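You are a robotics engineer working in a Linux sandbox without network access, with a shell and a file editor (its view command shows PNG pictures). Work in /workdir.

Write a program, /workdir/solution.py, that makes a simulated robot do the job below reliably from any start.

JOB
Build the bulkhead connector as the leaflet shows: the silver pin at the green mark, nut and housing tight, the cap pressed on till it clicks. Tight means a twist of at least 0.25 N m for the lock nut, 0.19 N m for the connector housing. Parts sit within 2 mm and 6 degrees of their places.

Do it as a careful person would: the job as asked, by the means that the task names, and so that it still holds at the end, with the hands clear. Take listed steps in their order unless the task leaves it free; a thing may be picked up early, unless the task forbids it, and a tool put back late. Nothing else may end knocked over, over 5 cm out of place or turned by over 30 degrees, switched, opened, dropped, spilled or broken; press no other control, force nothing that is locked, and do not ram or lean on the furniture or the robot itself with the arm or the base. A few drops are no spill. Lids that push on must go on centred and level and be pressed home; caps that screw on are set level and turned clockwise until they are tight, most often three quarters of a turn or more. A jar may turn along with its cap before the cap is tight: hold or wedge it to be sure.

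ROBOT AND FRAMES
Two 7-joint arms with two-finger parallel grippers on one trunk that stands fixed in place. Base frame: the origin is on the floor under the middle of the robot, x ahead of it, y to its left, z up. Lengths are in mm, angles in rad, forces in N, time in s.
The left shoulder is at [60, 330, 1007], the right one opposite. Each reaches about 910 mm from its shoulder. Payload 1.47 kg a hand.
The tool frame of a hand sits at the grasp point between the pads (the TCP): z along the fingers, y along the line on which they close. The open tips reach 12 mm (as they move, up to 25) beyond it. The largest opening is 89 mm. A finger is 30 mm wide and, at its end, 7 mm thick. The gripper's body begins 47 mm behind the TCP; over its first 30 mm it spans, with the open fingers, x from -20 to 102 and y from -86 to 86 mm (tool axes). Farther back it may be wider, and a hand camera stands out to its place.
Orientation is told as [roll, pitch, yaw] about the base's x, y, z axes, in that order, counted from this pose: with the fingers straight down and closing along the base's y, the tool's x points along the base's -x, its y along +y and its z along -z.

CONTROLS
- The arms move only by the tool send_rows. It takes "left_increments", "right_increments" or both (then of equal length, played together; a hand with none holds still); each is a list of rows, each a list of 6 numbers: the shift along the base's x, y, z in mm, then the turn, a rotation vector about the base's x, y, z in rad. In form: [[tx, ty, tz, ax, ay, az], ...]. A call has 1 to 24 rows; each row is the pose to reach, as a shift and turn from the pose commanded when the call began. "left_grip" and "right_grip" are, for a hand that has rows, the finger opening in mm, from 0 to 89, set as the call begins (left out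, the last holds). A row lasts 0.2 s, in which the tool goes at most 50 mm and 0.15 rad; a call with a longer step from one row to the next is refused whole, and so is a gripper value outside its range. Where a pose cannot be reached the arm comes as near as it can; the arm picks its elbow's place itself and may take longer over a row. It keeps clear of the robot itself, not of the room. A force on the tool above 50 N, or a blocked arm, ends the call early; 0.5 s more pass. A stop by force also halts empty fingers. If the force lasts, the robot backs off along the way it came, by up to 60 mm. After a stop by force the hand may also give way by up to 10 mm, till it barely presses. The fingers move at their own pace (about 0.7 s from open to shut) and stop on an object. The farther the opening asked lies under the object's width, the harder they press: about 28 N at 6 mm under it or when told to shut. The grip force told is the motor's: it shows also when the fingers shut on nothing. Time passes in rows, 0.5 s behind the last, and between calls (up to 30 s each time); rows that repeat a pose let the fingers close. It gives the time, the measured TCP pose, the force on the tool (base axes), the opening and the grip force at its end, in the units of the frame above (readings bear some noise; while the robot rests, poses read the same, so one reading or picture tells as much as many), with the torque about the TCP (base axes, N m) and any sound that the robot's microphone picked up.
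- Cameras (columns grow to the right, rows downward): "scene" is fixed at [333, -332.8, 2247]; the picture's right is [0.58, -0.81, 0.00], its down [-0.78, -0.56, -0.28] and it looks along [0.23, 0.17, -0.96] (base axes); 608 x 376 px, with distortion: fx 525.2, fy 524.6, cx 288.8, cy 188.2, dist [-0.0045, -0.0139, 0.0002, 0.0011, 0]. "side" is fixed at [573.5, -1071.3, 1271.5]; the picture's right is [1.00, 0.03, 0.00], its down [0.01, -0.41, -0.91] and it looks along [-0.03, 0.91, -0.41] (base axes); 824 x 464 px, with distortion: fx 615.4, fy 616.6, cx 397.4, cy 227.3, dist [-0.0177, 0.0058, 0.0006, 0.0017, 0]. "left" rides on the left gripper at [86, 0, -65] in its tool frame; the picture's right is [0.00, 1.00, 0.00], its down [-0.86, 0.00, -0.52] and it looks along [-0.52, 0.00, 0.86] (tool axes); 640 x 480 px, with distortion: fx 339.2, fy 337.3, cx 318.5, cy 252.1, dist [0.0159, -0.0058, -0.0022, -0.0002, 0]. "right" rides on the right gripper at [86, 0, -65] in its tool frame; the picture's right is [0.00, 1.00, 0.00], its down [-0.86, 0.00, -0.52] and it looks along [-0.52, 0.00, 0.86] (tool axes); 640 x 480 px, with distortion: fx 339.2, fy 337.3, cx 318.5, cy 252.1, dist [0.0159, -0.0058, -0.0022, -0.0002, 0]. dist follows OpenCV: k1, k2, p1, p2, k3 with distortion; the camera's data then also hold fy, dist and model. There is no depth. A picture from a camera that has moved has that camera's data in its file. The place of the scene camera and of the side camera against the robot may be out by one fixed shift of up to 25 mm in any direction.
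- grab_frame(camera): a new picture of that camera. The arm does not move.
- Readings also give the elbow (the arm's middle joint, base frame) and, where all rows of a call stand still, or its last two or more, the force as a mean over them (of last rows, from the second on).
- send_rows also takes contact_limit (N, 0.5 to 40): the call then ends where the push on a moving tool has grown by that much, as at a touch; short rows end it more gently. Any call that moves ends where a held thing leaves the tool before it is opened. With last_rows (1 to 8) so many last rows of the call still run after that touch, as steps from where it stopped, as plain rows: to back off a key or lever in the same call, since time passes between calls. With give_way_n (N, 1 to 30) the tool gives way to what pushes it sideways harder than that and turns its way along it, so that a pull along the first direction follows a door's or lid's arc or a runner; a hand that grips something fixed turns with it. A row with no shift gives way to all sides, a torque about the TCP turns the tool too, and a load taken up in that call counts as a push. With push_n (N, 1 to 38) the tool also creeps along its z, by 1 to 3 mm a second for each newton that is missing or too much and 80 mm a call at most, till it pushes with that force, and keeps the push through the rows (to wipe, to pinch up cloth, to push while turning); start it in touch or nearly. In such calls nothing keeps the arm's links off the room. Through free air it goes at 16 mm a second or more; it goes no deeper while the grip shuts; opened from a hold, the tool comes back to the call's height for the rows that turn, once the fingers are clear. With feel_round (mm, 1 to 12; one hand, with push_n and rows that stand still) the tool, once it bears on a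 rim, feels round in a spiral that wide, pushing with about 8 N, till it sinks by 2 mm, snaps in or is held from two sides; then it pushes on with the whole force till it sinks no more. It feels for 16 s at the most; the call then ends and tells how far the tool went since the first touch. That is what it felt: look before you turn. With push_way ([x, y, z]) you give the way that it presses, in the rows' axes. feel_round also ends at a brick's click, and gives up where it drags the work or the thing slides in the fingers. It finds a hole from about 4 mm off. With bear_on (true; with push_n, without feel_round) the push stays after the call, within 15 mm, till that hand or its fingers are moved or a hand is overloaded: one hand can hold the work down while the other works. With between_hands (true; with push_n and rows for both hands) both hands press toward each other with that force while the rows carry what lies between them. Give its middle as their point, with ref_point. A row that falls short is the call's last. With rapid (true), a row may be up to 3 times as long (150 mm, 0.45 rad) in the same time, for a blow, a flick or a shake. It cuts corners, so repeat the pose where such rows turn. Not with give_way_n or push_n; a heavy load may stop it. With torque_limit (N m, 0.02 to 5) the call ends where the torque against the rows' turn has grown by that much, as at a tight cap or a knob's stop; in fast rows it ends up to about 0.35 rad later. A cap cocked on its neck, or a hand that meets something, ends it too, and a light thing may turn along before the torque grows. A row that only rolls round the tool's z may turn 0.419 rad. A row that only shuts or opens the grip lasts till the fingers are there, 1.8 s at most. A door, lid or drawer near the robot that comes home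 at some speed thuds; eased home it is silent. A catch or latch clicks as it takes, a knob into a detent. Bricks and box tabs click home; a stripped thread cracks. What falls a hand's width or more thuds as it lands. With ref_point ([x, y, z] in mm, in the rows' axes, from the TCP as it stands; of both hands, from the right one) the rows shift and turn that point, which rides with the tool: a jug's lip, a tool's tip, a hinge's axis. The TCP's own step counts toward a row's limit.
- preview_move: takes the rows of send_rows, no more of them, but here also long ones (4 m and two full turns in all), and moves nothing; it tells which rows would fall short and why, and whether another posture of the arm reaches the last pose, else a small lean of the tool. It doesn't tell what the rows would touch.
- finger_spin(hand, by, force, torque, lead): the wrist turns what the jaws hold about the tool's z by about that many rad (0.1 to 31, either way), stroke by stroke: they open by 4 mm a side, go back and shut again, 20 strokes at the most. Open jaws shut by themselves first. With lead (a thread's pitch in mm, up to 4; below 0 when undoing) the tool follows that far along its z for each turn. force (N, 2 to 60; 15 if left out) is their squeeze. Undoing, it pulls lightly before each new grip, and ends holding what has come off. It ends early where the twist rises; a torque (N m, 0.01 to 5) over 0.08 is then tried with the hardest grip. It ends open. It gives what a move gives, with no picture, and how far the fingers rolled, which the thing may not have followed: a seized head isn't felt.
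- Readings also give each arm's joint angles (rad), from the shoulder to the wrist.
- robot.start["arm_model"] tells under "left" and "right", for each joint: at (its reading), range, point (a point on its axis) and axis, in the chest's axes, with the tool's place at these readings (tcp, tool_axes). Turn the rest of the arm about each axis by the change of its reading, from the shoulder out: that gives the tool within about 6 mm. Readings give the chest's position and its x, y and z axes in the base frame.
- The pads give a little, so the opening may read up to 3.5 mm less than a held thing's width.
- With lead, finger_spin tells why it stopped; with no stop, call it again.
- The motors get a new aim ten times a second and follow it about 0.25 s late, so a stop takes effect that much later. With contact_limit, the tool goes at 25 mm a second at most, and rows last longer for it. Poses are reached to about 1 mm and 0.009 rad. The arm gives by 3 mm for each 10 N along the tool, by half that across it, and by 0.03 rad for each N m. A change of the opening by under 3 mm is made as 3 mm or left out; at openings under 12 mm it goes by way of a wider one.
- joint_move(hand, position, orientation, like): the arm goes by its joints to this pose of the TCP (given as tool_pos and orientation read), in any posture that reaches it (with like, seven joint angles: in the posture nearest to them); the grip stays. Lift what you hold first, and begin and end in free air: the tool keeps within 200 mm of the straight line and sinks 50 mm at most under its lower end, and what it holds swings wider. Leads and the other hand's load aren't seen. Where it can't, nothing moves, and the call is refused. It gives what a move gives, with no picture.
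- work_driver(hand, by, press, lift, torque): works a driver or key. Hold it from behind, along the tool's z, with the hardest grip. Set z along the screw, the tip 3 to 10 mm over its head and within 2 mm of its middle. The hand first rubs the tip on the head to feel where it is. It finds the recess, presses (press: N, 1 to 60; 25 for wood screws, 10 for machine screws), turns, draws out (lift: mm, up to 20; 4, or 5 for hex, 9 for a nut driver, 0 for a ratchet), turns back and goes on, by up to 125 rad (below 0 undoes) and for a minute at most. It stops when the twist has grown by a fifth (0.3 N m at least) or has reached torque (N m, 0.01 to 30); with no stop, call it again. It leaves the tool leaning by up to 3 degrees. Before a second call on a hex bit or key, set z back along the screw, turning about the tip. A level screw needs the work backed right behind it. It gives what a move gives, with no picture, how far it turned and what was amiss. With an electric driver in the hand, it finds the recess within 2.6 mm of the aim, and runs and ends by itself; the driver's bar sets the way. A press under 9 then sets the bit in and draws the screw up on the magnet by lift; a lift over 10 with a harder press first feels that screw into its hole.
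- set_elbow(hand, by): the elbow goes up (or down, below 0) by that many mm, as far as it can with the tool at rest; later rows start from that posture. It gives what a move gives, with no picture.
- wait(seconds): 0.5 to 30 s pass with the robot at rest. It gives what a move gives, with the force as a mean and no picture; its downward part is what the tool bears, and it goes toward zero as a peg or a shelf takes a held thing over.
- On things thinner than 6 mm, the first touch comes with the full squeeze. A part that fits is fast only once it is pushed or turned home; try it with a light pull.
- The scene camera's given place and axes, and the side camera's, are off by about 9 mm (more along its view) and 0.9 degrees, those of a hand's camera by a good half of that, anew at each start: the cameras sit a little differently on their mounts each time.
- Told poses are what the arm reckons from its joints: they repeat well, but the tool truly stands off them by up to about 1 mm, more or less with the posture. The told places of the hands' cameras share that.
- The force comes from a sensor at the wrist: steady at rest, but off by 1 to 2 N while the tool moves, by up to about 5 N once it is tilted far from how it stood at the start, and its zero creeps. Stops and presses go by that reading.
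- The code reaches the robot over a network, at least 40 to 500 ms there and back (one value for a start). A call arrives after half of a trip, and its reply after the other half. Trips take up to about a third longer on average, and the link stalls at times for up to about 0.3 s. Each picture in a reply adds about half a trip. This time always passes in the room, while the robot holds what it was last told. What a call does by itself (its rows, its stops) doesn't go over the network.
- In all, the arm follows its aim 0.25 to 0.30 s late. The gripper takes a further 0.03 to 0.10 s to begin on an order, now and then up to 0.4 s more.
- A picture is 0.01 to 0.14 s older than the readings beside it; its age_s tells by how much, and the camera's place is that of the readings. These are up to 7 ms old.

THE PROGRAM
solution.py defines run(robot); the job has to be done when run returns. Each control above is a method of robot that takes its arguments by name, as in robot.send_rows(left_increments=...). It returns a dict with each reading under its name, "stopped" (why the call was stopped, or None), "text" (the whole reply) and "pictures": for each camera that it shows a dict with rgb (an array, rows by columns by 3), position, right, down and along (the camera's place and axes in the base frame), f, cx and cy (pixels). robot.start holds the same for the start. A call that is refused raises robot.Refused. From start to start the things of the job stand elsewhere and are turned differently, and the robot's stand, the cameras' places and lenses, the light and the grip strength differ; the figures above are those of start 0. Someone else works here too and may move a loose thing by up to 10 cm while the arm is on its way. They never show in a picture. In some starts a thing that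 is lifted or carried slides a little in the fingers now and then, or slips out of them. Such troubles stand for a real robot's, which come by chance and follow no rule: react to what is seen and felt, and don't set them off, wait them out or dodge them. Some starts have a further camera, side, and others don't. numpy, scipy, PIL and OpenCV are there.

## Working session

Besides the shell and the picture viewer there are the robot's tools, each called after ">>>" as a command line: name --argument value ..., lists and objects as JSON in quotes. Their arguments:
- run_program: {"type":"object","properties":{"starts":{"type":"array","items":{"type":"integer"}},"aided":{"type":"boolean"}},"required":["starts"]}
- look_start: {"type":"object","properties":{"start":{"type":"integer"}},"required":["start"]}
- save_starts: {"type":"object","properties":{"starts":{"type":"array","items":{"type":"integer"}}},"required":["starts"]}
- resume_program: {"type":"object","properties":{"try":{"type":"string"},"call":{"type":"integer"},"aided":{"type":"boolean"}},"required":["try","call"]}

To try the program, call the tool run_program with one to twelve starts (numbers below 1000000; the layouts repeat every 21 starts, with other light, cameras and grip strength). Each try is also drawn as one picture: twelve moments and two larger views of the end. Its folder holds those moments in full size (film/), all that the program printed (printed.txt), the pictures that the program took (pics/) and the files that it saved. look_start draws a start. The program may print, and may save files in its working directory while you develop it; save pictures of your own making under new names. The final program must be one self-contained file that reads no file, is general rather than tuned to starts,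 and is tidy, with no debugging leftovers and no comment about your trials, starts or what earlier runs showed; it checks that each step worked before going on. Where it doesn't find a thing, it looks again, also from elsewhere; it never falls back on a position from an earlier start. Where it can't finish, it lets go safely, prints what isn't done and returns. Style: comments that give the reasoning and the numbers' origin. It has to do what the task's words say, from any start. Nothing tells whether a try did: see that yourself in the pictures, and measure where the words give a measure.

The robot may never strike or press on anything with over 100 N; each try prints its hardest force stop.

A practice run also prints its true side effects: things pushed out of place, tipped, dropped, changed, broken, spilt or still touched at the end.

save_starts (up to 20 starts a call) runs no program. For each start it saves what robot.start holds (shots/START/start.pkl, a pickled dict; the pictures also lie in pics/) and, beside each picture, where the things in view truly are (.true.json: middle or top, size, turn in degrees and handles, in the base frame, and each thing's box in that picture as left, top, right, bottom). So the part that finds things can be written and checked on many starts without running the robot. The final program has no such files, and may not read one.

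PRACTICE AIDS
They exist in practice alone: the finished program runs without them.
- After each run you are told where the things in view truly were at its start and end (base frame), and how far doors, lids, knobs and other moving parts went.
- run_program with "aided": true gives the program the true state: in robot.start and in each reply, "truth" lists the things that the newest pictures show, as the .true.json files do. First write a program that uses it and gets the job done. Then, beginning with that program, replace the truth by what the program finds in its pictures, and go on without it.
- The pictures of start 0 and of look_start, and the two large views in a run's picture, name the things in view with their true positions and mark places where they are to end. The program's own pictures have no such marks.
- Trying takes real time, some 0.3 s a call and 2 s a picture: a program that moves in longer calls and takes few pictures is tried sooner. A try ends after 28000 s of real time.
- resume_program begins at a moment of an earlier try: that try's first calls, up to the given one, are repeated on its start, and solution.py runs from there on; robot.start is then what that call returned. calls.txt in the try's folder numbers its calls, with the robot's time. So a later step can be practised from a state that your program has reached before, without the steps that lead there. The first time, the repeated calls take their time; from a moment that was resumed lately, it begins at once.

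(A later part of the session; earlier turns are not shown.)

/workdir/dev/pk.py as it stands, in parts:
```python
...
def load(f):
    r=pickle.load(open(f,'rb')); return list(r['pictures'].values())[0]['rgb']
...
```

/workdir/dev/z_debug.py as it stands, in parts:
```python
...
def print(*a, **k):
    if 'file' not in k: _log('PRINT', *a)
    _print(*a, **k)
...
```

>>> run_program --starts '[192,193,194,195,196,197,198,199]' --aided true

```text
start 192: the program ran to its end; ended at 1418 s after 591 calls; force stops 0; side effects: none; picture: runs/071_start192/film.png
truly, at the start (base frame, mm): flange gasket middle [665.0, 170.0, 756.0], turned -90.0 degrees; lower insert middle [718.0, 298.0, 755.0], turned 21.0 degrees; earth pin middle [685.0, -185.0, 787.0], turned -90.0 degrees; contact pin middle [685.0, -221.0, 785.0], turned -90.0 degrees; contact pin middle [645.0, -149.0, 785.0], turned -90.0 degrees; contact pin middle [645.0, -185.0, 785.0], turned -90.0 degrees; contact pin middle [645.0, -221.0, 785.0], turned -90.0 degrees; contact pin middle [685.0, -149.0, 785.0], turned -90.0 degrees; seal disc middle [564.0, 43.0, 744.0], turned 153.0 degrees; upper insert middle [707.0, 96.0, 747.0], turned -152.0 degrees; coding ring middle [799.0, -182.0, 745.0], turned -84.0 degrees; lock nut middle [562.0, 253.0, 745.0], turned -35.0 degrees; connector housing middle [807.0, 20.0, 770.0], turned -111.0 degrees; dust cap middle [694.0, -354.0, 747.0], turned -5.0 degrees
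truly, at the end (base frame, mm): flange gasket middle [665.0, 0.0, 766.0], turned -89.0 degrees; lower insert middle [666.0, 1.0, 779.0], turned -87.0 degrees; earth pin middle [666.0, -12.0, 790.0], turned 153.0 degrees; contact pin middle [676.0, 7.0, 788.0], turned -57.0 degrees; contact pin middle [654.0, -6.0, 788.0], turned -105.0 degrees; contact pin middle [664.0, 13.0, 788.0], turned -89.0 degrees; contact pin middle [676.0, -5.0, 788.0], turned 3.0 degrees; contact pin middle [654.0, 6.0, 788.0], turned -62.0 degrees; seal disc middle [564.0, 43.0, 744.0], turned 153.0 degrees; upper insert middle [707.0, 96.0, 747.0], turned -152.0 degrees; coding ring middle [799.0, -182.0, 745.0], turned -84.0 degrees; lock nut middle [665.0, 0.0, 772.0], turned -16.0 degrees; connector housing middle [807.0, 20.0, 770.0], turned -111.0 degrees; dust cap middle [694.0, -354.0, 747.0], turned -5.0 degrees
FORCED silver pin 0.6; looking again
FORCED gold pin 0.6; looking again
FORCED gold pin 0.1; looking again
FORCED gold pin 0.6; looking again
Stopped: debug stop. Not done: seal disc, upper insert, housing, coding ring, cap.

start 193: the program ran to its end; ended at 907 s after 337 calls; force stops 0; side effects: none; picture: runs/071_start193/film.png
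truly, at the start (base frame, mm): flange gasket middle [660.0, 171.0, 756.0], turned -89.0 degrees; lower insert middle [773.0, 36.0, 755.0], turned 72.0 degrees; earth pin middle [685.0, -185.0, 787.0], turned -90.0 degrees; contact pin middle [685.0, -221.0, 785.0], turned -90.0 degrees; contact pin middle [645.0, -149.0, 785.0], turned -90.0 degrees; contact pin middle [645.0, -185.0, 785.0], turned -90.0 degrees; contact pin middle [645.0, -221.0, 785.0], turned -90.0 degrees; contact pin middle [685.0, -149.0, 785.0], turned -90.0 degrees; seal disc middle [593.0, 364.0, 744.0], turned -142.0 degrees; upper insert middle [770.0, 236.0, 747.0], turned 140.0 degrees; coding ring middle [565.0, -120.0, 745.0], turned 17.0 degrees; lock nut middle [574.0, 174.0, 745.0], turned -61.0 degrees; connector housing middle [775.0, -174.0, 770.0], turned 172.0 degrees; dust cap middle [610.0, -408.0, 747.0], turned -126.0 degrees; connector shell middle [665.0, 0.0, 763.0], turned -90.0 degrees
truly, at the end (base frame, mm): flange gasket middle [665.0, 1.0, 766.0], turned -89.0 degrees; lower insert middle [666.0, 1.0, 779.0], turned -90.0 degrees; earth pin middle [665.0, -11.0, 790.0], turned 61.0 degrees; contact pin middle [685.0, -221.0, 785.0], turned -90.0 degrees; contact pin middle [579.0, -300.0, 744.0], turned -179.0 degrees; contact pin middle [645.0, -185.0, 785.0], turned -90.0 degrees; contact pin middle [645.0, -221.0, 785.0], turned -90.0 degrees; contact pin middle [685.0, -149.0, 785.0], turned -90.0 degrees; seal disc middle [593.0, 364.0, 744.0], turned -142.0 degrees; upper insert middle [770.0, 236.0, 747.0], turned 140.0 degrees; coding ring middle [565.0, -120.0, 745.0], turned 17.0 degrees; lock nut middle [665.0, 1.0, 772.0], turned -75.0 degrees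; connector housing middle [775.0, -174.0, 770.0], turned 172.0 degrees; dust cap middle [610.0, -408.0, 747.0], turned -126.0 degrees
FORCED silver pin 0.5; looking again
FORCED gold pin 0.6; looking again
Stopped: the gold pin is lost. Not done: pins, seal disc, upper insert, housing, coding ring, cap.

start 194: the program ran to its end; ended at 572 s after 233 calls; force stops 0; side effects: none; picture: runs/071_start194/film.png
truly, at the start (base frame, mm): flange gasket middle [665.0, 270.0, 756.0], turned -90.0 degrees; lower insert middle [835.0, 66.0, 755.0], turned 175.0 degrees; earth pin middle [685.0, -85.0, 787.0], turned -90.0 degrees; contact pin middle [685.0, -121.0, 785.0], turned -90.0 degrees; contact pin middle [645.0, -49.0, 785.0], turned -90.0 degrees; contact pin middle [645.0, -85.0, 785.0], turned -90.0 degrees; contact pin middle [645.0, -121.0, 785.0], turned -90.0 degrees; contact pin middle [685.0, -49.0, 785.0], turned -90.0 degrees; seal disc middle [561.0, 158.0, 744.0], turned -150.0 degrees; upper insert middle [766.0, 373.0, 747.0], turned -109.0 degrees; coding ring middle [750.0, 116.0, 745.0], turned 75.0 degrees; lock nut middle [655.0, 402.0, 745.0], turned -131.0 degrees; connector housing middle [779.0, -28.0, 770.0], turned -64.0 degrees; dust cap middle [794.0, -124.0, 747.0], turned 71.0 degrees; connector shell middle [665.0, 100.0, 763.0], turned -90.0 degrees
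truly, at the end (base frame, mm): flange gasket middle [665.0, 100.0, 766.0], turned -85.0 degrees; lower insert middle [666.0, 100.0, 779.0], turned -92.0 degrees; earth pin middle [580.0, -201.0, 744.0], turned 178.0 degrees; contact pin middle [685.0, -121.0, 785.0], turned -90.0 degrees; contact pin middle [645.0, -49.0, 785.0], turned -90.0 degrees; contact pin middle [645.0, -85.0, 785.0], turned -90.0 degrees; contact pin middle [645.0, -121.0, 785.0], turned -90.0 degrees; contact pin middle [685.0, -49.0, 785.0], turned -90.0 degrees; seal disc middle [561.0, 158.0, 744.0], turned -150.0 degrees; upper insert middle [766.0, 373.0, 747.0], turned -109.0 degrees; coding ring middle [750.0, 116.0, 745.0], turned 75.0 degrees; lock nut middle [665.0, 100.0, 772.0], turned -135.0 degrees; connector housing middle [802.0, 32.0, 770.0], turned -63.0 degrees; dust cap middle [794.0, -124.0, 747.0], turned 71.0 degrees; connector shell middle [665.0, 100.0, 763.0], turned -90.0 degrees; harness clip middle [1029.0, -445.0, 752.0], turned -20.0 degrees
FORCED silver pin 0.3; looking again
Stopped: the silver pin is lost. Not done: pins, seal disc, upper insert, housing, coding ring, cap.

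start 195: the program ran to its end; ended at 1319 s after 531 calls; force stops 0; side effects: none; picture: runs/071_start195/film.png
truly, at the start (base frame, mm): flange gasket middle [715.0, 220.0, 756.0], turned -90.0 degrees; lower insert middle [605.0, 67.0, 755.0], turned -57.0 degrees; earth pin middle [735.0, -135.0, 787.0], turned -90.0 degrees; contact pin middle [735.0, -171.0, 785.0], turned -90.0 degrees; contact pin middle [695.0, -99.0, 785.0], turned -90.0 degrees; contact pin middle [695.0, -135.0, 785.0], turned -90.0 degrees; contact pin middle [695.0, -171.0, 785.0], turned -90.0 degrees; contact pin middle [735.0, -99.0, 785.0], turned -90.0 degrees; seal disc middle [857.0, 191.0, 744.0], turned -61.0 degrees; upper insert middle [598.0, 183.0, 747.0], turned -17.0 degrees; coding ring middle [644.0, -252.0, 745.0], turned 110.0 degrees; lock nut middle [783.0, 325.0, 745.0], turned 39.0 degrees; connector housing middle [870.0, 101.0, 770.0], turned 67.0 degrees; dust cap middle [738.0, -286.0, 747.0], turned -37.0 degrees; connector shell middle [715.0, 50.0, 763.0], turned -90.0 degrees
truly, at the end (base frame, mm): flange gasket middle [715.0, 50.0, 766.0], turned -119.0 degrees; lower insert middle [716.0, 50.0, 779.0], turned -92.0 degrees; earth pin middle [715.0, 38.0, 790.0], turned -2.0 degrees; contact pin middle [734.0, -172.0, 786.0], turned -89.0 degrees; contact pin middle [704.0, 44.0, 788.0], turned -29.0 degrees; contact pin middle [716.0, 63.0, 788.0], turned 171.0 degrees; contact pin middle [884.0, 18.0, 744.0], turned -20.0 degrees; contact pin middle [704.0, 57.0, 788.0], turned -49.0 degrees; seal disc middle [857.0, 191.0, 744.0], turned -61.0 degrees; upper insert middle [598.0, 183.0, 747.0], turned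 -17.0 degrees; coding ring middle [644.0, -252.0, 745.0], turned 110.0 degrees; lock nut middle [715.0, 50.0, 772.0], turned 14.0 degrees; connector housing middle [870.0, 101.0, 770.0], turned 67.0 degrees; dust cap middle [738.0, -286.0, 747.0], turned -37.0 degrees
FORCED silver pin 0.2; looking again
FORCED gold pin 0.2; looking again
FORCED gold pin 0.9; looking again
FORCED gold pin 0.9; looking again
Stopped: there is no clear way to take the gold pin. Not done: pins, seal disc, upper insert, housing, coding ring, cap.

start 196: the program ran to its end; ended at 1688 s after 686 calls; force stops 0; side effects: none; picture: runs/071_start196/film.png
truly, at the start (base frame, mm): flange gasket middle [669.0, 217.0, 756.0], turned -89.0 degrees; lower insert middle [846.0, 380.0, 755.0], turned 130.0 degrees; earth pin middle [685.0, -135.0, 787.0], turned -90.0 degrees; contact pin middle [685.0, -171.0, 785.0], turned -90.0 degrees; contact pin middle [645.0, -99.0, 785.0], turned -90.0 degrees; contact pin middle [645.0, -135.0, 785.0], turned -90.0 degrees; contact pin middle [645.0, -171.0, 785.0], turned -90.0 degrees; contact pin middle [685.0, -99.0, 785.0], turned -90.0 degrees; seal disc middle [565.0, -35.0, 744.0], turned -108.0 degrees; upper insert middle [565.0, 213.0, 747.0], turned -148.0 degrees; coding ring middle [824.0, -22.0, 745.0], turned -54.0 degrees; lock nut middle [762.0, 345.0, 745.0], turned 29.0 degrees; connector housing middle [817.0, -114.0, 770.0], turned -13.0 degrees; dust cap middle [720.0, -250.0, 747.0], turned -100.0 degrees; connector shell middle [665.0, 50.0, 763.0], turned -90.0 degrees
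truly, at the end (base frame, mm): flange gasket middle [664.0, 51.0, 766.0], turned -90.0 degrees; lower insert middle [666.0, 51.0, 779.0], turned -90.0 degrees; earth pin middle [665.0, 38.0, 790.0], turned -60.0 degrees; contact pin middle [676.0, 57.0, 788.0], turned -94.0 degrees; contact pin middle [654.0, 45.0, 788.0], turned -101.0 degrees; contact pin middle [665.0, 63.0, 788.0], turned -166.0 degrees; contact pin middle [675.0, 44.0, 788.0], turned -46.0 degrees; contact pin middle [654.0, 57.0, 788.0], turned -91.0 degrees; seal disc middle [565.0, -35.0, 744.0], turned -108.0 degrees; upper insert middle [565.0, 213.0, 747.0], turned -148.0 degrees; coding ring middle [824.0, -22.0, 745.0], turned -54.0 degrees; lock nut middle [665.0, 50.0, 772.0], turned -7.0 degrees; connector housing middle [817.0, -114.0, 770.0], turned -13.0 degrees; dust cap middle [720.0, -250.0, 747.0], turned -100.0 degrees
the lower insert slipped out of the fingers; looking again
FORCED silver pin 0.0; looking again
FORCED gold pin 0.5; looking again
FORCED gold pin 0.8; looking again
the fingers did not close on the gold pin; looking again
the gold pin slipped out of the fingers; looking again
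the gold pin slipped out of the fingers; looking again
FORCED gold pin 0.6; looking again
the gold pin slipped out of the fingers; looking again
Stopped: debug stop. Not done: seal disc, upper insert, housing, coding ring, cap.

start 197: the program ran to its end; ended at 1486 s after 583 calls; force stops 0; side effects: none; picture: runs/071_start197/film.png
truly, at the start (base frame, mm): flange gasket middle [665.0, 170.0, 756.0], turned -90.0 degrees; lower insert middle [560.0, 345.0, 755.0], turned -98.0 degrees; earth pin middle [685.0, -185.0, 787.0], turned -90.0 degrees; contact pin middle [685.0, -221.0, 785.0], turned -90.0 degrees; contact pin middle [645.0, -149.0, 785.0], turned -90.0 degrees; contact pin middle [645.0, -185.0, 785.0], turned -90.0 degrees; contact pin middle [645.0, -221.0, 785.0], turned -90.0 degrees; contact pin middle [685.0, -149.0, 785.0], turned -90.0 degrees; seal disc middle [564.0, 90.0, 744.0], turned -178.0 degrees; upper insert middle [840.0, 25.0, 747.0], turned 83.0 degrees; coding ring middle [577.0, -81.0, 745.0], turned -98.0 degrees; lock nut middle [706.0, 313.0, 745.0], turned -79.0 degrees; connector housing middle [821.0, -57.0, 770.0], turned 112.0 degrees; dust cap middle [668.0, -361.0, 747.0], turned 81.0 degrees
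truly, at the end (base frame, mm): flange gasket middle [664.0, 0.0, 766.0], turned -92.0 degrees; lower insert middle [666.0, 0.0, 779.0], turned -90.0 degrees; earth pin middle [666.0, -12.0, 790.0], turned -121.0 degrees; contact pin middle [815.0, -94.0, 744.0], turned 41.0 degrees; contact pin middle [655.0, -6.0, 788.0], turned -180.0 degrees; contact pin middle [665.0, 13.0, 803.0], turned 0.0 degrees; contact pin middle [676.0, -6.0, 788.0], turned -60.0 degrees; contact pin middle [655.0, 6.0, 788.0], turned -47.0 degrees; seal disc middle [564.0, 90.0, 744.0], turned -178.0 degrees; upper insert middle [840.0, 25.0, 747.0], turned 83.0 degrees; coding ring middle [540.0, -60.0, 745.0], turned -110.0 degrees; lock nut middle [665.0, 1.0, 772.0], turned -129.0 degrees; connector housing middle [822.0, -56.0, 770.0], turned 113.0 degrees; dust cap middle [668.0, -361.0, 747.0], turned 81.0 degrees
FORCED silver pin 0.0; looking again
FORCED gold pin 0.8; looking again
FORCED gold pin 0.3; looking again
FORCED gold pin 0.6; looking again
Stopped: there is no clear way to take the gold pin. Not done: pins, seal disc, upper insert, housing, coding ring, cap.

start 198: the program ran to its end; ended at 1022 s after 427 calls; force stops 0; side effects: bk ring on the floor; picture: runs/071_start198/film.png
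truly, at the start (base frame, mm): flange gasket middle [665.0, 120.0, 756.0], turned -90.0 degrees; lower insert middle [547.0, -38.0, 755.0], turned -102.0 degrees; earth pin middle [685.0, -235.0, 787.0], turned -90.0 degrees; contact pin middle [685.0, -271.0, 785.0], turned -90.0 degrees; contact pin middle [645.0, -199.0, 785.0], turned -90.0 degrees; contact pin middle [645.0, -235.0, 785.0], turned -90.0 degrees; contact pin middle [645.0, -271.0, 785.0], turned -90.0 degrees; contact pin middle [685.0, -199.0, 785.0], turned -90.0 degrees; seal disc middle [562.0, 160.0, 744.0], turned -62.0 degrees; upper insert middle [789.0, 218.0, 747.0], turned 157.0 degrees; coding ring middle [556.0, -199.0, 745.0], turned -160.0 degrees; lock nut middle [705.0, 276.0, 745.0], turned 142.0 degrees; connector housing middle [778.0, -33.0, 770.0], turned -164.0 degrees; dust cap middle [762.0, -362.0, 747.0], turned -84.0 degrees; connector shell middle [665.0, -50.0, 763.0], turned -90.0 degrees
truly, at the end (base frame, mm): flange gasket middle [665.0, -49.0, 766.0], turned -98.0 degrees; lower insert middle [666.0, -50.0, 779.0], turned -91.0 degrees; earth pin middle [665.0, -63.0, 790.0], turned 24.0 degrees; contact pin middle [675.0, -57.0, 788.0], turned -18.0 degrees; contact pin middle [655.0, -44.0, 788.0], turned -33.0 degrees; contact pin middle [665.0, -38.0, 788.0], turned 178.0 degrees; contact pin middle [676.0, -44.0, 788.0], turned -92.0 degrees; contact pin middle [654.0, -57.0, 788.0], turned -60.0 degrees; seal disc middle [562.0, 160.0, 744.0], turned -62.0 degrees; upper insert middle [789.0, 218.0, 747.0], turned 157.0 degrees; coding ring middle [384.0, -81.0, 5.0], turned 15.0 degrees; lock nut middle [665.0, -50.0, 772.0], turned 88.0 degrees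; connector housing middle [778.0, -33.0, 770.0], turned -164.0 degrees; dust cap middle [762.0, -362.0, 747.0], turned -84.0 degrees
the lower insert is not where it was; looking again
FORCED silver pin 0.8; looking again
FORCED gold pin 0.0; looking again
FORCED gold pin 0.2; looking again
FORCED gold pin 0.0; looking again
Stopped: debug stop. Not done: seal disc, upper insert, housing, coding ring, cap.

start 199: the program ran to its end; ended at 1190 s after 457 calls; force stops 0; side effects: bk ring on the floor; picture: runs/071_start199/film.png
truly, at the start (base frame, mm): flange gasket middle [665.0, 120.0, 756.0], turned -90.0 degrees; lower insert middle [772.0, 41.0, 755.0], turned 40.0 degrees; earth pin middle [685.0, -235.0, 787.0], turned -90.0 degrees; contact pin middle [685.0, -271.0, 785.0], turned -90.0 degrees; contact pin middle [645.0, -199.0, 785.0], turned -90.0 degrees; contact pin middle [645.0, -235.0, 785.0], turned -90.0 degrees; contact pin middle [645.0, -271.0, 785.0], turned -90.0 degrees; contact pin middle [685.0, -199.0, 785.0], turned -90.0 degrees; seal disc middle [799.0, 205.0, 744.0], turned 53.0 degrees; upper insert middle [563.0, 84.0, 747.0], turned -45.0 degrees; coding ring middle [568.0, -164.0, 745.0], turned -173.0 degrees; lock nut middle [645.0, 244.0, 745.0], turned -100.0 degrees; connector housing middle [806.0, -201.0, 770.0], turned 169.0 degrees; dust cap middle [717.0, -506.0, 747.0], turned -49.0 degrees; connector shell middle [665.0, -50.0, 763.0], turned -90.0 degrees
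truly, at the end (base frame, mm): flange gasket middle [665.0, -49.0, 766.0], turned -92.0 degrees; lower insert middle [666.0, -50.0, 779.0], turned -91.0 degrees; earth pin middle [664.0, -62.0, 790.0], turned -34.0 degrees; contact pin middle [676.0, -43.0, 788.0], turned -61.0 degrees; contact pin middle [654.0, -56.0, 788.0], turned 24.0 degrees; contact pin middle [665.0, -37.0, 788.0], turned -63.0 degrees; contact pin middle [675.0, -56.0, 788.0], turned 135.0 degrees; contact pin middle [654.0, -43.0, 788.0], turned -45.0 degrees; seal disc middle [799.0, 205.0, 744.0], turned 53.0 degrees; upper insert middle [563.0, 84.0, 747.0], turned -45.0 degrees; coding ring middle [332.0, -3.0, 5.0], turned 16.0 degrees; lock nut middle [665.0, -50.0, 772.0], turned -164.0 degrees; connector housing middle [755.0, -282.0, 770.0], turned 163.0 degrees; dust cap middle [717.0, -506.0, 747.0], turned -49.0 degrees
FORCED silver pin 0.3; looking again
the silver pin slipped out of the fingers; looking again
FORCED gold pin 0.0; looking again
FORCED gold pin 0.0; looking again
FORCED gold pin 0.2; looking again
Stopped: debug stop. Not done: seal disc, upper insert, housing, coding ring, cap.
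```

```bash
cd /workdir && for s in 193 194; do echo == $s; grep -E "find_fallen|SEEK|^ take|set_down|PRINT|holes" runs/071_start$s/log.txt | tail -22 | cut -c1-220; done
```

```text
== 193
  set_down [ 558.8 -263.2  744.3] yaw 30.0 tilt 90.0
  find_fallen 0.70 4 [ 580.4 -300.4  744.3] tilt 92
  find_fallen 0.68 4 [ 580.3 -300.1  747. ] tilt 95
  find_fallen -0.11 4 [647.  186.6 773.4] tilt 40
  find_fallen 2.82 8 [ 580.2 -300.8  744.8] tilt 87
  SEEK silver pin trust True True fallen True [ 559.1 -263.9  742.8] yaw 29.5 tilt 87.4 axis h-60 err [ 1.2 -0.8  0.8] dyaw 0.0 truetilt 88 cpu 6
 take silver pin right h120 lean 49 -> h-89 lean -38 gap 7 [ 559.1 -263.9  742.8] yaw 29.5 tilt 87.4 to [663.8 -11.4 780. ] cost 7.6 spare 55 99
  holes ['silver pin', None, None, None, None, None]
 take gold pin right h5 lean 19 -> h31 lean 19 gap 7 [ 645.4 -148.1  744.4] yaw 0.0 tilt 0.0 to [653.4  -4.2 780. ] cost 0.1 spare 192 127
PRINT FORCED gold pin 0.6; looking again
  find_fallen 0.29 4 [ 698.5 -103.9  745.1] tilt 88
  find_fallen 0.27 4 [ 698.8 -104.2  745.5] tilt 87
  find_fallen -1.00 4 [700.9 -63.7 817.9] tilt 145
  find_fallen 2.34 8 [ 699.8 -102.3  745.1] tilt 93
  SEEK gold pin trust True True fallen True [ 664.7 -123.4  747.2] yaw 116.6 tilt 93.0 axis h31 err [-0.2  0.7  0.1] dyaw 0.0 truetilt 93 cpu 7
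 take gold pin right h31 lean 16 -> h-90 lean 19 gap 4 [ 664.7 -123.4  747.2] yaw 116.6 tilt 93.0 to [ 580.  -259.   743.5] cost 7.4 spare 74 199
  set_down [ 580.  -259.   743.5] yaw 0.0 tilt 90.0
  find_fallen -0.01 4 [ 582.  -301.1  752.4] tilt 76
  find_fallen -0.05 4 [ 581.7 -301.3  751.3] tilt 77
  find_fallen -0.10 4 [ 587.7 -303.1  766.7] tilt 73
  SEEK gold pin trust True False fallen False None   cpu 4
PRINT Stopped: the gold pin is lost. Not done: pins, seal disc, upper insert, housing, coding ring, cap.
== 194
 take gasket left h-25 lean 19 -> h-21 lean 19 gap 4 [664.6 270.6 754. ] yaw -0.0 tilt 0.0 to [665.4 100.2 785.2] cost 0.9 spare 176 150
 take lock nut left h-25 lean 19 -> h-21 lean 19 gap 7 [655.  400.9 740. ] yaw 0.0 tilt 0.0 to [663.2 100.  776. ] cost 0.2 spare 189 156
 take lower insert left h-40 lean 38 -> h55 lean 38 gap 7 [834.9  66.9 740. ] yaw 175.2 tilt 0.0 to [664.1  99.3 768. ] cost 4.6 spare 37 98
 take silver pin right h5 lean 19 -> h-3 lean 19 gap 7 [685.6 -85.  744.6] yaw 0.0 tilt 0.0 to [662.7  87.2 780. ] cost 0.5 spare 131 53
PRINT FORCED silver pin 0.3; looking again
  find_fallen 0.99 4 [725.2   3.3 745.1] tilt 90
  find_fallen 0.55 4 [735.   11.6 747.7] tilt 86
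  find_fallen 0.32 4 [678.  284.5 769.3] tilt 45
  find_fallen 2.84 8 [725.2   4.1 747.2] tilt 86
  SEEK silver pin trust True True fallen True [692.2 -22.6 750. ] yaw 130.3 tilt 93.8 axis h39 err [-0.8 -0.9  2.2] dyaw 0.0 truetilt 93 cpu 7
 take silver pin right h39 lean 15 -> h-90 lean 19 gap 4 [692.2 -22.6 750. ] yaw 130.3 tilt 93.8 to [ 580.  -157.5  744.1] cost 6.5 spare 50 159
  set_down [ 580.  -157.5  744.1] yaw 0.0 tilt 90.0
  find_fallen 1.01 4 [813.4  25.1 747.7] tilt 91
  find_fallen 0.88 4 [814.2  26.3 752.1] tilt 78
  find_fallen 0.86 4 [814.7  25.5 751.3] tilt 78
  find_fallen 0.14 6 [797.4  17.2 771.9] tilt 40
  find_fallen 0.49 6 [806.9  46.5 775. ] tilt 36
  find_fallen 0.29 6 [807.7  46.2 774.9] tilt 38
  SEEK silver pin trust True False fallen False None   cpu 10
PRINT Stopped: the silver pin is lost. Not done: pins, seal disc, upper insert, housing, coding ring, cap.
```

```bash
cd /workdir && for s in 198 199; do echo == $s; sed -n '/STEP pins/,$p' runs/071_start$s/log.txt | grep -E "SEEK|^ take|set_down|PRINT|holes|thud|drag" | cut -c1-220; done
```

```text
== 198
 take silver pin right h5 lean 19 -> h-2 lean 19 gap 7 [ 685.1 -234.6  744.5] yaw 0.0 tilt 0.0 to [664.4 -62.2 780. ] cost 0.2 spare 174 134
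    r _ t441 n4 [657.9 -62.3 943.8] e [ 0.1 -0.1  0.2] h-2 F [ 0.2 -0.1 -0.2] Mz 0.0 w 18.0 0.1 ['heard: thud']
PRINT FORCED silver pin 0.8; looking again
  SEEK silver pin trust True True fallen True [ 725.5 -228.   743.4] yaw 77.5 tilt 87.5 axis h-8 err [ 0.6 -0.6  1.3] dyaw 0.0 truetilt 88 cpu 7
 take silver pin right h-8 lean 22 -> h-90 lean 19 gap 7 [ 725.5 -228.   743.4] yaw 77.5 tilt 87.5 to [ 660.  -357.5  743.8] cost 1.4 spare 61 124
  set_down [ 660.  -357.5  743.8] yaw -0.0 tilt 90.0
  SEEK silver pin trust True True fallen True [ 659.5 -355.8  743.4] yaw 179.4 tilt 88.4 axis h-90 err [0.3 0.8 0.6] dyaw 0.0 truetilt 88 cpu 6
 take silver pin right h90 lean 50 -> h84 lean -38 gap 7 [ 659.5 -355.8  743.4] yaw 179.4 tilt 88.4 to [ 685.1 -234.4  744. ] cost 15.0 spare 48 22
  set_down [ 685.1 -234.4  744. ] yaw 159.8 tilt 0.0
  SEEK silver pin trust True True fallen False [ 685.2 -234.8  744. ] yaw 0.0 tilt 0.0 axis h0 err [ 0.2  0.2 -0.5] dyaw 0.0 truetilt 0 cpu 0
 take silver pin right h-15 lean 19 -> h-2 lean 19 gap 7 [ 685.2 -234.8  744. ] yaw 0.0 tilt 0.0 to [664.4 -62.2 780. ] cost 0.7 spare 167 134
  holes ['silver pin', None, None, None, None, None]
 take gold pin right h15 lean 19 -> h28 lean 19 gap 7 [ 685.1 -198.6  744.5] yaw 0.0 tilt 0.0 to [653.3 -55.8 780. ] cost 0.0 spare 168 150
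PRINT FORCED gold pin 0.0; looking again
  SEEK gold pin trust True True fallen False [ 685.1 -198.8  744. ] yaw 0.0 tilt 0.0 axis h0 err [ 0.1 -0.8  0. ] dyaw 0.0 truetilt 0 cpu 0
 take gold pin right h-5 lean 19 -> h28 lean 19 gap 7 [ 685.1 -198.8  744. ] yaw 0.0 tilt 0.0 to [653.3 -55.8 780. ] cost 0.1 spare 164 150
  holes ['silver pin', None, None, None, None, 'gold pin']
 take gold pin right h-5 lean 19 -> h59 lean 19 gap 7 [ 645.1 -198.6  744.5] yaw 0.0 tilt 0.0 to [653.6 -43.6 780. ] cost 0.3 spare 203 130
  holes ['silver pin', None, None, None, 'gold pin', 'gold pin']
 take gold pin right h-5 lean 19 -> h-2 lean 19 gap 7 [ 645.1 -234.6  744.5] yaw 0.0 tilt 0.0 to [664.7 -37.6 780. ] cost 0.2 spare 211 122
    r _ t782 n4 [ 646.7 -144.5  949. ] e [-0.5 -0.2 -0.4] h-3 F [ 0.2 -0.3 -0.2] Mz 0.0 w 18.0 0.1 ['heard: thud, thud']
PRINT FORCED gold pin 0.2; looking again
  SEEK gold pin trust True True fallen True [ 591.1 -206.4  742.7] yaw -14.6 tilt 88.1 axis h-104 err [-0.6 -1.2  0. ] dyaw 0.0 truetilt 88 cpu 7
 take gold pin right h76 lean 29 -> h122 lean -59 gap 7 [ 591.1 -206.4  742.7] yaw -14.6 tilt 88.1 to [ 644.9 -198.6  744. ] cost 5.0 spare 235 156
  set_down [ 644.9 -198.6  744. ] yaw 5.4 tilt 0.0
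  SEEK gold pin trust True True fallen False [ 645.1 -198.4  744. ] yaw 0.0 tilt 0.0 axis h0 err [0.1 0.6 0. ] dyaw 0.0 truetilt 0 cpu 0
 take gold pin right h5 lean 19 -> h-2 lean 19 gap 7 [ 645.1 -198.4  744. ] yaw 0.0 tilt 0.0 to [664.7 -37.6 780. ] cost 0.2 spare 206 122
  holes ['silver pin', None, None, 'gold pin', 'gold pin', 'gold pin']
 take gold pin right h5 lean 19 -> h58 lean 19 gap 7 [ 685.1 -270.6  744.5] yaw 0.0 tilt 0.0 to [674.7 -56.5 780. ] cost 0.2 spare 179 115
    r _ t939 n4 [ 678.2 -271.4  925.8] e [-0.1 -0.2  0.1] h5 F [ 0.  -0.4 -0.3] Mz 0.0 w 18.0 0.2 ['heard: thud']
PRINT FORCED gold pin 0.0; looking again
  SEEK gold pin trust True True fallen False [ 685.  -270.8  744. ] yaw 0.0 tilt 0.0 axis h0 err [ 0.  -0.8  0. ] dyaw 0.0 truetilt 0 cpu 0
 take gold pin right h-15 lean 19 -> h58 lean 19 gap 7 [ 685.  -270.8  744. ] yaw 0.0 tilt 0.0 to [674.7 -56.5 780. ] cost 0.3 spare 173 115
  holes ['silver pin', 'gold pin', None, 'gold pin', 'gold pin', 'gold pin']
 take gold pin right h25 lean 19 -> h28 lean 19 gap 7 [ 645.1 -270.6  744.5] yaw 0.0 tilt 0.0 to [675.1 -44.  780. ] cost 0.1 spare 213 125
  holes ['silver pin', 'gold pin', 'gold pin', 'gold pin', 'gold pin', 'gold pin']
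PRINT Stopped: debug stop. Not done: seal disc, upper insert, housing, coding ring, cap.
== 199
 take silver pin right h5 lean 19 -> h-0 lean 19 gap 7 [ 685.4 -235.   744.7] yaw 0.0 tilt 0.0 to [664.6 -62.3 780. ] cost 0.2 spare 174 134
PRINT FORCED silver pin 0.3; looking again
  SEEK silver pin trust True True fallen True [ 680.8 -171.1  747.5] yaw 116.0 tilt 92.2 axis h27 err [-0.3 -0.9  0.8] dyaw 0.0 truetilt 93 cpu 7
 take silver pin right h27 lean 17 -> h-90 lean 19 gap 7 [ 680.8 -171.1  747.5] yaw 116.0 tilt 92.2 to [ 680.  -332.5  744. ] cost 1.5 spare 75 105
  set_down [ 680.  -332.5  744. ] yaw -0.0 tilt 90.0
  SEEK silver pin trust True True fallen True [ 680.7 -333.1  743.5] yaw 5.4 tilt 88.4 axis h-90 err [ 0.4 -0.6  0.7] dyaw 0.0 truetilt 88 cpu 6
 take silver pin right h90 lean 50 -> h84 lean -38 gap 7 [ 680.7 -333.1  743.5] yaw 5.4 tilt 88.4 to [ 685.2 -235.1  744. ] cost 14.9 spare 39 22
  set_down [ 685.2 -235.1  744. ] yaw 68.2 tilt 0.0
PRINT the silver pin slipped out of the fingers; looking again
  SEEK silver pin trust False True fallen True [ 686.8 -336.1  742.6] yaw -178.2 tilt 86.9 axis h-87 err [0.1 1.6 0.9] dyaw 0.0 truetilt 88 cpu 7
 take silver pin right h93 lean 49 -> h84 lean -38 gap 7 [ 686.8 -336.1  742.6] yaw -178.2 tilt 86.9 to [ 685.4 -235.1  744. ] cost 17.3 spare 20 23
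  set_down [ 685.4 -235.1  744. ] yaw 151.7 tilt 0.0
  SEEK silver pin trust True True fallen False [ 685.  -234.8  744. ] yaw 0.0 tilt 0.0 axis h0 err [-0.   0.2 -0.5] dyaw 0.0 truetilt 0 cpu 0
 take silver pin right h-15 lean 19 -> h-0 lean 19 gap 7 [ 685.  -234.8  744. ] yaw 0.0 tilt 0.0 to [664.6 -62.3 780. ] cost 0.8 spare 167 134
  holes ['silver pin', None, None, None, None, None]
 take gold pin right h-5 lean 19 -> h29 lean 19 gap 7 [ 645.4 -199.   744.7] yaw 0.0 tilt 0.0 to [653.4 -56.1 780. ] cost 0.1 spare 203 150
PRINT FORCED gold pin 0.0; looking again
  SEEK gold pin trust True True fallen False [ 645.2 -199.2  744. ] yaw 0.0 tilt 0.0 axis h0 err [ 0.2 -0.2  0. ] dyaw 0.0 truetilt 0 cpu 0
 take gold pin right h-35 lean 19 -> h29 lean 19 gap 7 [ 645.2 -199.2  744. ] yaw 0.0 tilt 0.0 to [653.4 -56.1 780. ] cost 0.6 spare 177 150
  holes ['silver pin', None, None, None, None, 'gold pin']
 take gold pin right h15 lean 19 -> h59 lean 19 gap 7 [ 685.4 -199.   744.7] yaw 0.0 tilt 0.0 to [653.5 -43.4 780. ] cost 0.2 spare 168 129
  holes ['silver pin', None, None, None, 'gold pin', 'gold pin']
 take gold pin right h-5 lean 19 -> h-1 lean 19 gap 7 [ 645.4 -235.   744.7] yaw 0.0 tilt 0.0 to [664.8 -37.6 780. ] cost 0.2 spare 211 122
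PRINT FORCED gold pin 0.0; looking again
  SEEK gold pin trust True True fallen False [ 645.2 -235.1  744. ] yaw 0.0 tilt 0.0 axis h0 err [ 0.2 -1.1  0. ] dyaw 0.0 truetilt 0 cpu 0
 take gold pin right h-35 lean 19 -> h-1 lean 19 gap 7 [ 645.2 -235.1  744. ] yaw 0.0 tilt 0.0 to [664.8 -37.6 780. ] cost 0.6 spare 188 122
  holes ['silver pin', None, None, 'gold pin', 'gold pin', 'gold pin']
 take gold pin right h25 lean 19 -> h59 lean 19 gap 7 [ 645.3 -271.   744.7] yaw 0.0 tilt 0.0 to [675.1 -56.4 780. ] cost 0.3 spare 213 114
    r _ t990 n4 [ 650.7 -193.6  949.8] e [-0.8  0.7 -0.1] h38 F [-0.3 -1.4  1.1] Mz 0.03 w 18.0 0.0 ['heard: thud']
PRINT FORCED gold pin 0.2; looking again
  SEEK gold pin trust True True fallen True [ 599.6 -192.5  743.5] yaw 148.0 tilt 89.2 axis h-124 err [0.8 0.4 0.1] dyaw 0.0 truetilt 88 cpu 7
 take gold pin right h56 lean 30 -> h116 lean -59 gap 23 [ 599.6 -192.5  743.5] yaw 148.0 tilt 89.2 to [ 645.3 -271.2  744. ] cost 9.7 spare -1 170
    r grip t1066 n1 [ 559.  -256.7  769.2] e [ 0.2 -1.2  2.1] h101 F [-2.3 -3.1  6.6] Mz -0.09 w 6.0 21.0 ['heard: thud']
  set_down [ 645.3 -271.2  744. ] yaw -88.9 tilt 0.0
  SEEK gold pin trust True True fallen False [ 645.  -270.9  744. ] yaw 0.0 tilt 0.0 axis h0 err [ 1.  -0.9 -1. ] dyaw 0.0 truetilt 2 cpu 0
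 take gold pin right h-15 lean 19 -> h59 lean 19 gap 7 [ 645.  -270.9  744. ] yaw 0.0 tilt 0.0 to [675.1 -56.4 780. ] cost 0.3 spare 213 114
  holes ['silver pin', 'gold pin', None, 'gold pin', 'gold pin', 'gold pin']
 take gold pin right h5 lean 19 -> h29 lean 19 gap 7 [ 685.3 -271.   744.7] yaw 0.0 tilt 0.0 to [675.1 -43.7 780. ] cost 0.0 spare 179 125
  holes ['silver pin', 'gold pin', 'gold pin', 'gold pin', 'gold pin', 'gold pin']
PRINT Stopped: debug stop. Not done: seal disc, upper insert, housing, coding ring, cap.
```

```bash
cd /workdir && cat > dev/track.py <<'EOF'
import sys,glob,pickle
run,name=sys.argv[1],sys.argv[2]; last=None
for f in sorted(glob.glob(f'/workdir/runs/{run}/v*.pkl')):
    d=pickle.load(open(f,'rb')); t=[(x['centre'],x['tilt']) for x in d['truth'] if x['name']==name]
    if t and t!=last: print(f.split('/')[-1],d['state']['time'],t); last=t
    if t: seen=f
print('last seen',seen)
EOF
for s in 197 198 199; do python dev/track.py 071_start$s 'coding ring'; done; grep -n -A32 "FORCED gold pin 0.2" runs/071_start199/log.txt | cut -c1-200
```

```text
v001_survey_look_at.pkl 9.7 [([577.0, -81.0, 745.0], 0)]
v057_pins_look_at.pkl 787.9 [([540.0, -60.0, 745.0], 0)]
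last seen /workdir/runs/071_start197/v139_pins_look_at.pkl
v001_survey_look_at.pkl 9.7 [([556.0, -199.0, 745.0], 0)]
v059_pins_look_at.pkl 787.0 [([384.0, -81.0, 5.0], 180)]
last seen /workdir/runs/071_start198/v079_pins_look_at.pkl
v001_survey_look_at.pkl 9.7 [([568.0, -164.0, 745.0], 0)]
v080_pins_look_at.pkl 1103.6 [([332.0, -3.0, 5.0], 180)]
last seen /workdir/runs/071_start199/v086_pins_look_at.pkl
255:PRINT FORCED gold pin 0.2; looking again
256-  look v071_pins_look_at call 382
257-  look v072_pins_seek_fallen call 385
258-  look v073_pins_seek_fallen call 387
259-  look v074_pins_seek_fallen call 390
260-  look v075_pins_seek_fallen call 392
261-  find_fallen 1.06 4 [ 576.8 -225.2  744.3] tilt 91
262-  find_fallen 0.93 4 [ 573.9 -230.2  743. ] tilt 92
263-  find_fallen 0.93 4 [ 573.9 -230.2  743. ] tilt 92
264-  look v076_pins_look_at call 395
265-  look v077_pins_look_at call 397
266-  look v078_pins_look_at call 399
267-  look v079_pins_look_at call 402
268-  find_fallen 3.23 8 [ 576.8 -226.6  744.1] tilt 91
269-  SEEK gold pin trust True True fallen True [ 599.6 -192.5  743.5] yaw 148.0 tilt 89.2 axis h-124 err [0.8 0.4 0.1] dyaw 0.0 truetilt 88 cpu 7
270- take gold pin right h56 lean 30 -> h116 lean -59 gap 23 [ 599.6 -192.5  743.5] yaw 148.0 tilt 89.2 to [ 645.3 -271.2  744. ] cost 9.7 spare -1 170
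271-    r lower t1063 n14 [ 558.8 -255.3  767.6] e [-0.   0.5 -0.1] h101 F [-0.4 -1.7  0.2] Mz -0.05 w 52.0 0.1 
272-    r take t1065 n2 [ 558.8 -255.5  767.1] e [ 0.  -0.2  0.5] h101 F [-0.9 -1.6  1.3] Mz -0.07 w 52.0 0.2 
273-    r grip t1066 n1 [ 559.  -256.7  769.2] e [ 0.2 -1.2  2.1] h101 F [-2.3 -3.1  6.6] Mz -0.09 w 6.0 21.0 ['heard: thud']
274-  set_down [ 645.3 -271.2  744. ] yaw -88.9 tilt 0.0
275-    r glide t1069 n9 [ 558.5 -255.8  882.2] e [-0.5  0.9 -2.4] h101 F [-0.5 -1.8 -0.3] Mz -0.06 w 6.0 21.7 
276-    r lower t1083 n24 [ 635.4 -248.1  849.2] e [ 0.9  1.  19.1] h116 F [2.3 1.8 2.5] Mz -0.41 w 5.6 21.0 ['stopped in row 16 (right hand): F']
277-    r lower t1090 n15 [ 635.7 -252.   829.7] e [ 0.1 -0.6 -0.4] h117 F [2.7 1.4 1.3] Mz -0.45 w 5.6 21.4 
278-    r grip t1091 n1 [ 635.7 -252.   829.9] e [0.  0.  0.2] h117 F [2.9 1.6 1.5] Mz -0.47 w 16.0 0.2 
279-  look v080_pins_look_at call 423
280-  SEEK gold pin trust True True fallen False [ 645.  -270.9  744. ] yaw 0.0 tilt 0.0 axis h0 err [ 1.  -0.9 -1. ] dyaw 0.0 truetilt 2 cpu 0
281- take gold pin right h-15 lean 19 -> h59 lean 19 gap 7 [ 645.  -270.9  744. ] yaw 0.0 tilt 0.0 to [675.1 -56.4 780. ] cost 0.3 spare 213 114
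282-  look v081_pins_take call 425
283-  resight [ 645.4 -270.9  744.9] yaw 0.0 tilt 0.0 [0.86] err [ 1.4 -0.9 -0.1] dyaw 0.0 truetilt 2
284-    r lower t1112 n14 [ 639.1 -269.7  828. ] e [ 0.3 -0.6 -0.1] h-15 F [ 1.5 -1.1  1.2] Mz 0.01 w 19.6 0.0 
285-    r grip t1114 n1 [ 639.1 -269.6  828.2] e [0.  0.1 0.2] h-15 F [ 1.3 -0.9  1.4] Mz 0.01 w 6.0 20.6 
286-  look v082_pins_insert call 431
287-  inhand gold pin moved [0. 0. 0.] [0. 0. 0.] [0.9, 0.86] | before err [0.8 0.8 0.1] dyaw 0.0 truetilt 2 | after err [0.8 0.8 0.1] dyaw 0.0 truetilt 2
```

```bash
cd /workdir && for s in 195 197; do echo == $s; tac runs/071_start$s/log.txt | sed '/FORCED/q' | tac | grep -v "  look v" | cut -c1-200; done
```

```text
== 195
PRINT FORCED gold pin 0.9; looking again
  find_fallen 1.19 4 [884.4  15.7 744.7] tilt 92
  find_fallen 1.18 4 [884.3  15.7 744.5] tilt 91
  find_fallen 1.18 4 [884.3  15.7 744.5] tilt 91
  find_fallen 1.81 5 [884.2  19.3 746.4] tilt 89
  SEEK gold pin trust True True fallen True [870.4 -19.3 745.6] yaw 160.3 tilt 88.9 axis h70 err [0.2 1.3 2.4] dyaw 0.0 truetilt 88 cpu 6
  find_fallen 1.23 4 [884.3  18.5 746.3] tilt 89
  find_fallen 1.21 4 [884.4  18.5 744.7] tilt 91
  find_fallen 1.18 4 [885.4  18.9 744.2] tilt 91
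  find_fallen 1.92 5 [884.   17.5 744.7] tilt 89
  SEEK gold pin trust False True fallen True [870.  -21.  743.9] yaw -144.0 tilt 88.9 axis h70 err [ 0.  -0.5  0.7] dyaw 0.0 truetilt 88 cpu 6
PRINT Stopped: there is no clear way to take the gold pin. Not done: pins, seal disc, upper insert, housing, coding ring, cap.
END call 534 cpu 84
== 197
PRINT FORCED gold pin 0.6; looking again
  find_fallen 1.32 4 [794.  -87.1 746.5] tilt 91
  find_fallen 1.30 4 [794.4 -86.7 745.9] tilt 90
  find_fallen 1.30 4 [794.4 -86.7 745.9] tilt 90
  find_fallen 3.69 8 [793.3 -84.5 745.1] tilt 90
  SEEK gold pin trust True True fallen True [ 809.  -122.4  745.1] yaw 22.5 tilt 90.0 axis h113 err [ 0.3 -0.5  1.1] dyaw 0.0 truetilt 88 cpu 6
    r lower t1060 n24 [ 802.8 -120.6  774.6] e [ 0.3 -0.1  5.4] h60 F [-0.6  0.   0.3] Mz -0.02 w 0.0 18.7 ['stopped in row 22 (right hand): F']
    r drag t1065 n21 [ 823.8 -169.7  768.7] e [-0.1  1.7 -5.9] h60 F [-2.1  2.6  4.9] Mz -0.04 w 0.0 19.5 
    r glide t1067 n8 [ 823.6 -171.6  836.1] e [-0.2 -1.9 -2.6] h60 F [-0.9 -0.1 -0.6] Mz -0.08 w 0.0 18.8 
  find_fallen 0.96 4 [797.6 -83.  744.4] tilt 89
  find_fallen 0.93 4 [797.4 -82.  745.8] tilt 87
  find_fallen 0.90 4 [798.8 -86.6 745.2] tilt 92
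  find_fallen 1.97 7 [797.  -82.4 746.1] tilt 93
  SEEK gold pin trust False True fallen True [ 810.  -121.2  743.9] yaw -60.3 tilt 86.9 axis h109 err [-0.   1.6  2.1] dyaw 0.0 truetilt 88 cpu 6
    r lower t1119 n24 [ 803.4 -118.1  774.2] e [ 1.  -0.4  5.8] h40 F [-0.7 -0.5  0.1] Mz -0.01 w 0.0 20.4 ['stopped in row 22 (right hand): F']
    r drag t1124 n21 [ 820.2 -168.4  768.9] e [-0.8  1.8 -5.3] h40 F [-1.3  2.6  5. ] Mz 0.0 w 0.0 20.8 
    r glide t1126 n8 [ 820.6 -169.8  836.1] e [ 0.4 -1.4 -2.8] h40 F [-0.6  0.1 -0.6] Mz -0.06 w 0.0 20.6 
  find_fallen 0.71 4 [802.3 -88.3 745. ] tilt 87
  find_fallen 0.71 4 [802.3 -88.3 745. ] tilt 87
  find_fallen 0.70 4 [802.2 -87.8 744.9] tilt 87
  find_fallen 1.33 6 [800.8 -85.3 745.4] tilt 89
  SEEK gold pin trust False True fallen True [ 815.6 -123.5  744.5] yaw -158.4 tilt 88.7 axis h111 err [0.8 0.7 1.4] dyaw 0.0 truetilt 88 cpu 6
    r lower t1172 n25 [ 808.1 -120.8  773.5] e [ 0.5 -0.7  4.7] h40 F [-0.6  0.2 -0.1] Mz -0.07 w 0.0 20.2 ['stopped in row 22 (right hand): F']
    r drag t1176 n21 [ 818.3 -145.3  768.7] e [-0.7  3.5 -4.8] h40 F [-2.2  3.6  5.5] Mz -0.06 w 0.0 19.6 
    r glide t1179 n8 [ 818.7 -148.3  835. ] e [ 0.4 -3.  -3.7] h40 F [-0.5  0.  -0.9] Mz -0.05 w 0.0 19.9 
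  find_fallen 0.67 4 [805.1 -90.  745.1] tilt 86
  find_fallen 0.67 4 [805.3 -91.3 744.9] tilt 87
  find_fallen 0.63 4 [803.6 -87.2 744.9] tilt 93
  find_fallen 1.33 6 [803.9 -89.4 745.2] tilt 87
  SEEK gold pin trust False True fallen True [ 821.7 -126.3  743.3] yaw -152.5 tilt 87.3 axis h116 err [ 0.9 -0.4  1.2] dyaw 0.0 truetilt 88 cpu 6
    r lower t1225 n24 [ 813.  -122.9  773. ] e [-0.1  0.2  5.2] h40 F [-0.8  0.2  0.1] Mz -0.08 w 0.0 18.4 ['stopped in row 22 (right hand): F']
    r drag t1230 n21 [ 825.8 -146.6  768.8] e [-0.3  3.3 -4.2] h40 F [-3.1  3.4  5.6] Mz -0.08 w 0.0 18.4 
    r glide t1232 n8 [ 825.5 -149.9  835.5] e [-0.3 -3.3 -3.3] h40 F [-1.1 -0.1 -0.8] Mz -0.07 w 0.0 18.0 
  find_fallen 0.71 4 [808.6 -93.  745.8] tilt 86
  find_fallen 0.68 4 [807.5 -91.5 746.5] tilt 87
  find_fallen 0.67 4 [807.4 -91.2 746.4] tilt 87
  find_fallen 1.46 6 [808.1 -92.6 745.6] tilt 87
  SEEK gold pin trust False True fallen True [ 829.3 -127.6  743.8] yaw -148.7 tilt 87.5 axis h121 err [1.1 0.4 1.6] dyaw 0.0 truetilt 88 cpu 6
    r lower t1278 n24 [ 819.9 -124.6  772.5] e [-0.1  0.3  4.2] h40 F [-1.1  0.3 -1. ] Mz -0.08 w 0.0 18.2 ['stopped in row 22 (right hand): F']
    r drag t1283 n21 [ 830.5 -176.4  768.9] e [-0.   2.2 -3.6] h40 F [-1.9  3.4  5. ] Mz -0.06 w 0.0 18.6 
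    r glide t1285 n8 [ 830.4 -178.4  835.2] e [-0.1 -2.  -3.7] h40 F [-1.1 -0.1 -1. ] Mz -0.07 w 0.0 18.5 
  find_fallen 0.60 4 [810.8 -94.  744.6] tilt 87
  find_fallen 0.55 4 [809.7 -92.2 745.4] tilt 89
  find_fallen -0.54 4 [803.9 -96.7 767. ] tilt 48
  find_fallen 1.32 6 [809.7 -93.1 745.9] tilt 87
  SEEK gold pin trust False True fallen True [ 832.6 -127.   744. ] yaw 34.0 tilt 87.3 axis h124 err [0.7 0.9 1.9] dyaw 0.0 truetilt 88 cpu 6
    r lower t1331 n24 [ 823.2 -124.8  772.6] e [ 0.2 -0.3  4.1] h40 F [-1.3  0.5 -0.4] Mz -0.12 w 0.0 20.4 ['stopped in row 22 (right hand): F']
    r drag t1336 n21 [ 836.3 -176.2  768.6] e [-0.2  2.  -4. ] h40 F [-2.4  3.4  5. ] Mz -0.1 w 0.0 19.9 
    r glide t1338 n8 [ 836.3 -177.9  836.4] e [ 0.  -1.7 -2.2] h40 F [-1.5  0.2 -0.8] Mz -0.13 w 0.0 20.4 
  find_fallen 0.53 4 [812.4 -94.  746.2] tilt 86
  find_fallen 0.48 4 [812.1 -93.3 746.3] tilt 88
  find_fallen 0.48 4 [812.1 -93.3 746.3] tilt 88
  find_fallen 1.27 6 [812.3 -94.5 746.7] tilt 86
  SEEK gold pin trust False True fallen True [ 836.4 -127.6  744.1] yaw -147.3 tilt 86.4 axis h126 err [0.3 0.5 2.7] dyaw 0.0 truetilt 88 cpu 6
    r lower t1384 n24 [ 826.7 -125.2  772.9] e [0.2 0.  4.2] h40 F [-1.5  0.  -0.2] Mz -0.09 w 0.0 16.3 ['stopped in row 22 (right hand): F']
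    r drag t1389 n21 [ 834.7 -151.9  768.9] e [-0.3  2.1 -4. ] h40 F [-3.1  2.6  4.7] Mz -0.08 w 0.0 16.6 
    r glide t1391 n8 [ 834.6 -154.5  834.5] e [-0.1 -2.6 -4.4] h40 F [-1.6  0.  -0.7] Mz -0.1 w 0.0 16.0 
  find_fallen 0.53 4 [815.6 -95.8 745.1] tilt 87
  find_fallen 0.45 4 [817.8 -98.2 744.4] tilt 91
  find_fallen 0.13 4 [ 821.7 -104.9  744.1] tilt 88
  find_fallen 1.18 6 [815.1 -96.1 746.6] tilt 88
  SEEK gold pin trust False True fallen True [ 840.6 -128.1  744.9] yaw 40.2 tilt 87.7 axis h129 err [ 0.1 -0.1  2.6] dyaw 0.0 truetilt 88 cpu 6
    r lower t1437 n24 [ 830.7 -125.3  773.1] e [0.3 0.6 3.7] h40 F [-1.4  0.5 -1. ] Mz -0.12 w 0.0 20.1 ['stopped in row 22 (right hand): F']
    r drag t1442 n21 [ 808.2 -112.6  768.8] e [ 3.1 -2.9 -4.3] h40 F [ 1.5 -1.5  4.6] Mz -0.11 w 0.0 20.0 
    r glide t1444 n8 [ 805.1 -110.4  832.7] e [-3.1  2.2 -6.1] h40 F [-1.3  0.6 -0.9] Mz -0.15 w 0.0 20.2 
  find_fallen 0.34 4 [817.2 -94.7 744.6] tilt 87
  find_fallen 0.32 4 [816.3 -93.8 744.7] tilt 87
  find_fallen 0.32 4 [816.3 -93.8 744.7] tilt 87
  find_fallen 0.88 6 [814.8 -92.9 746.2] tilt 93
  SEEK gold pin trust False True fallen True [ 840.9 -124.4  744. ] yaw -126.9 tilt 87.0 axis h130 err [-0.2  1.1  2.2] dyaw 0.0 truetilt 88 cpu 6
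PRINT Stopped: there is no clear way to take the gold pin. Not done: pins, seal disc, upper insert, housing, coding ring, cap.
END call 592 cpu 108
```

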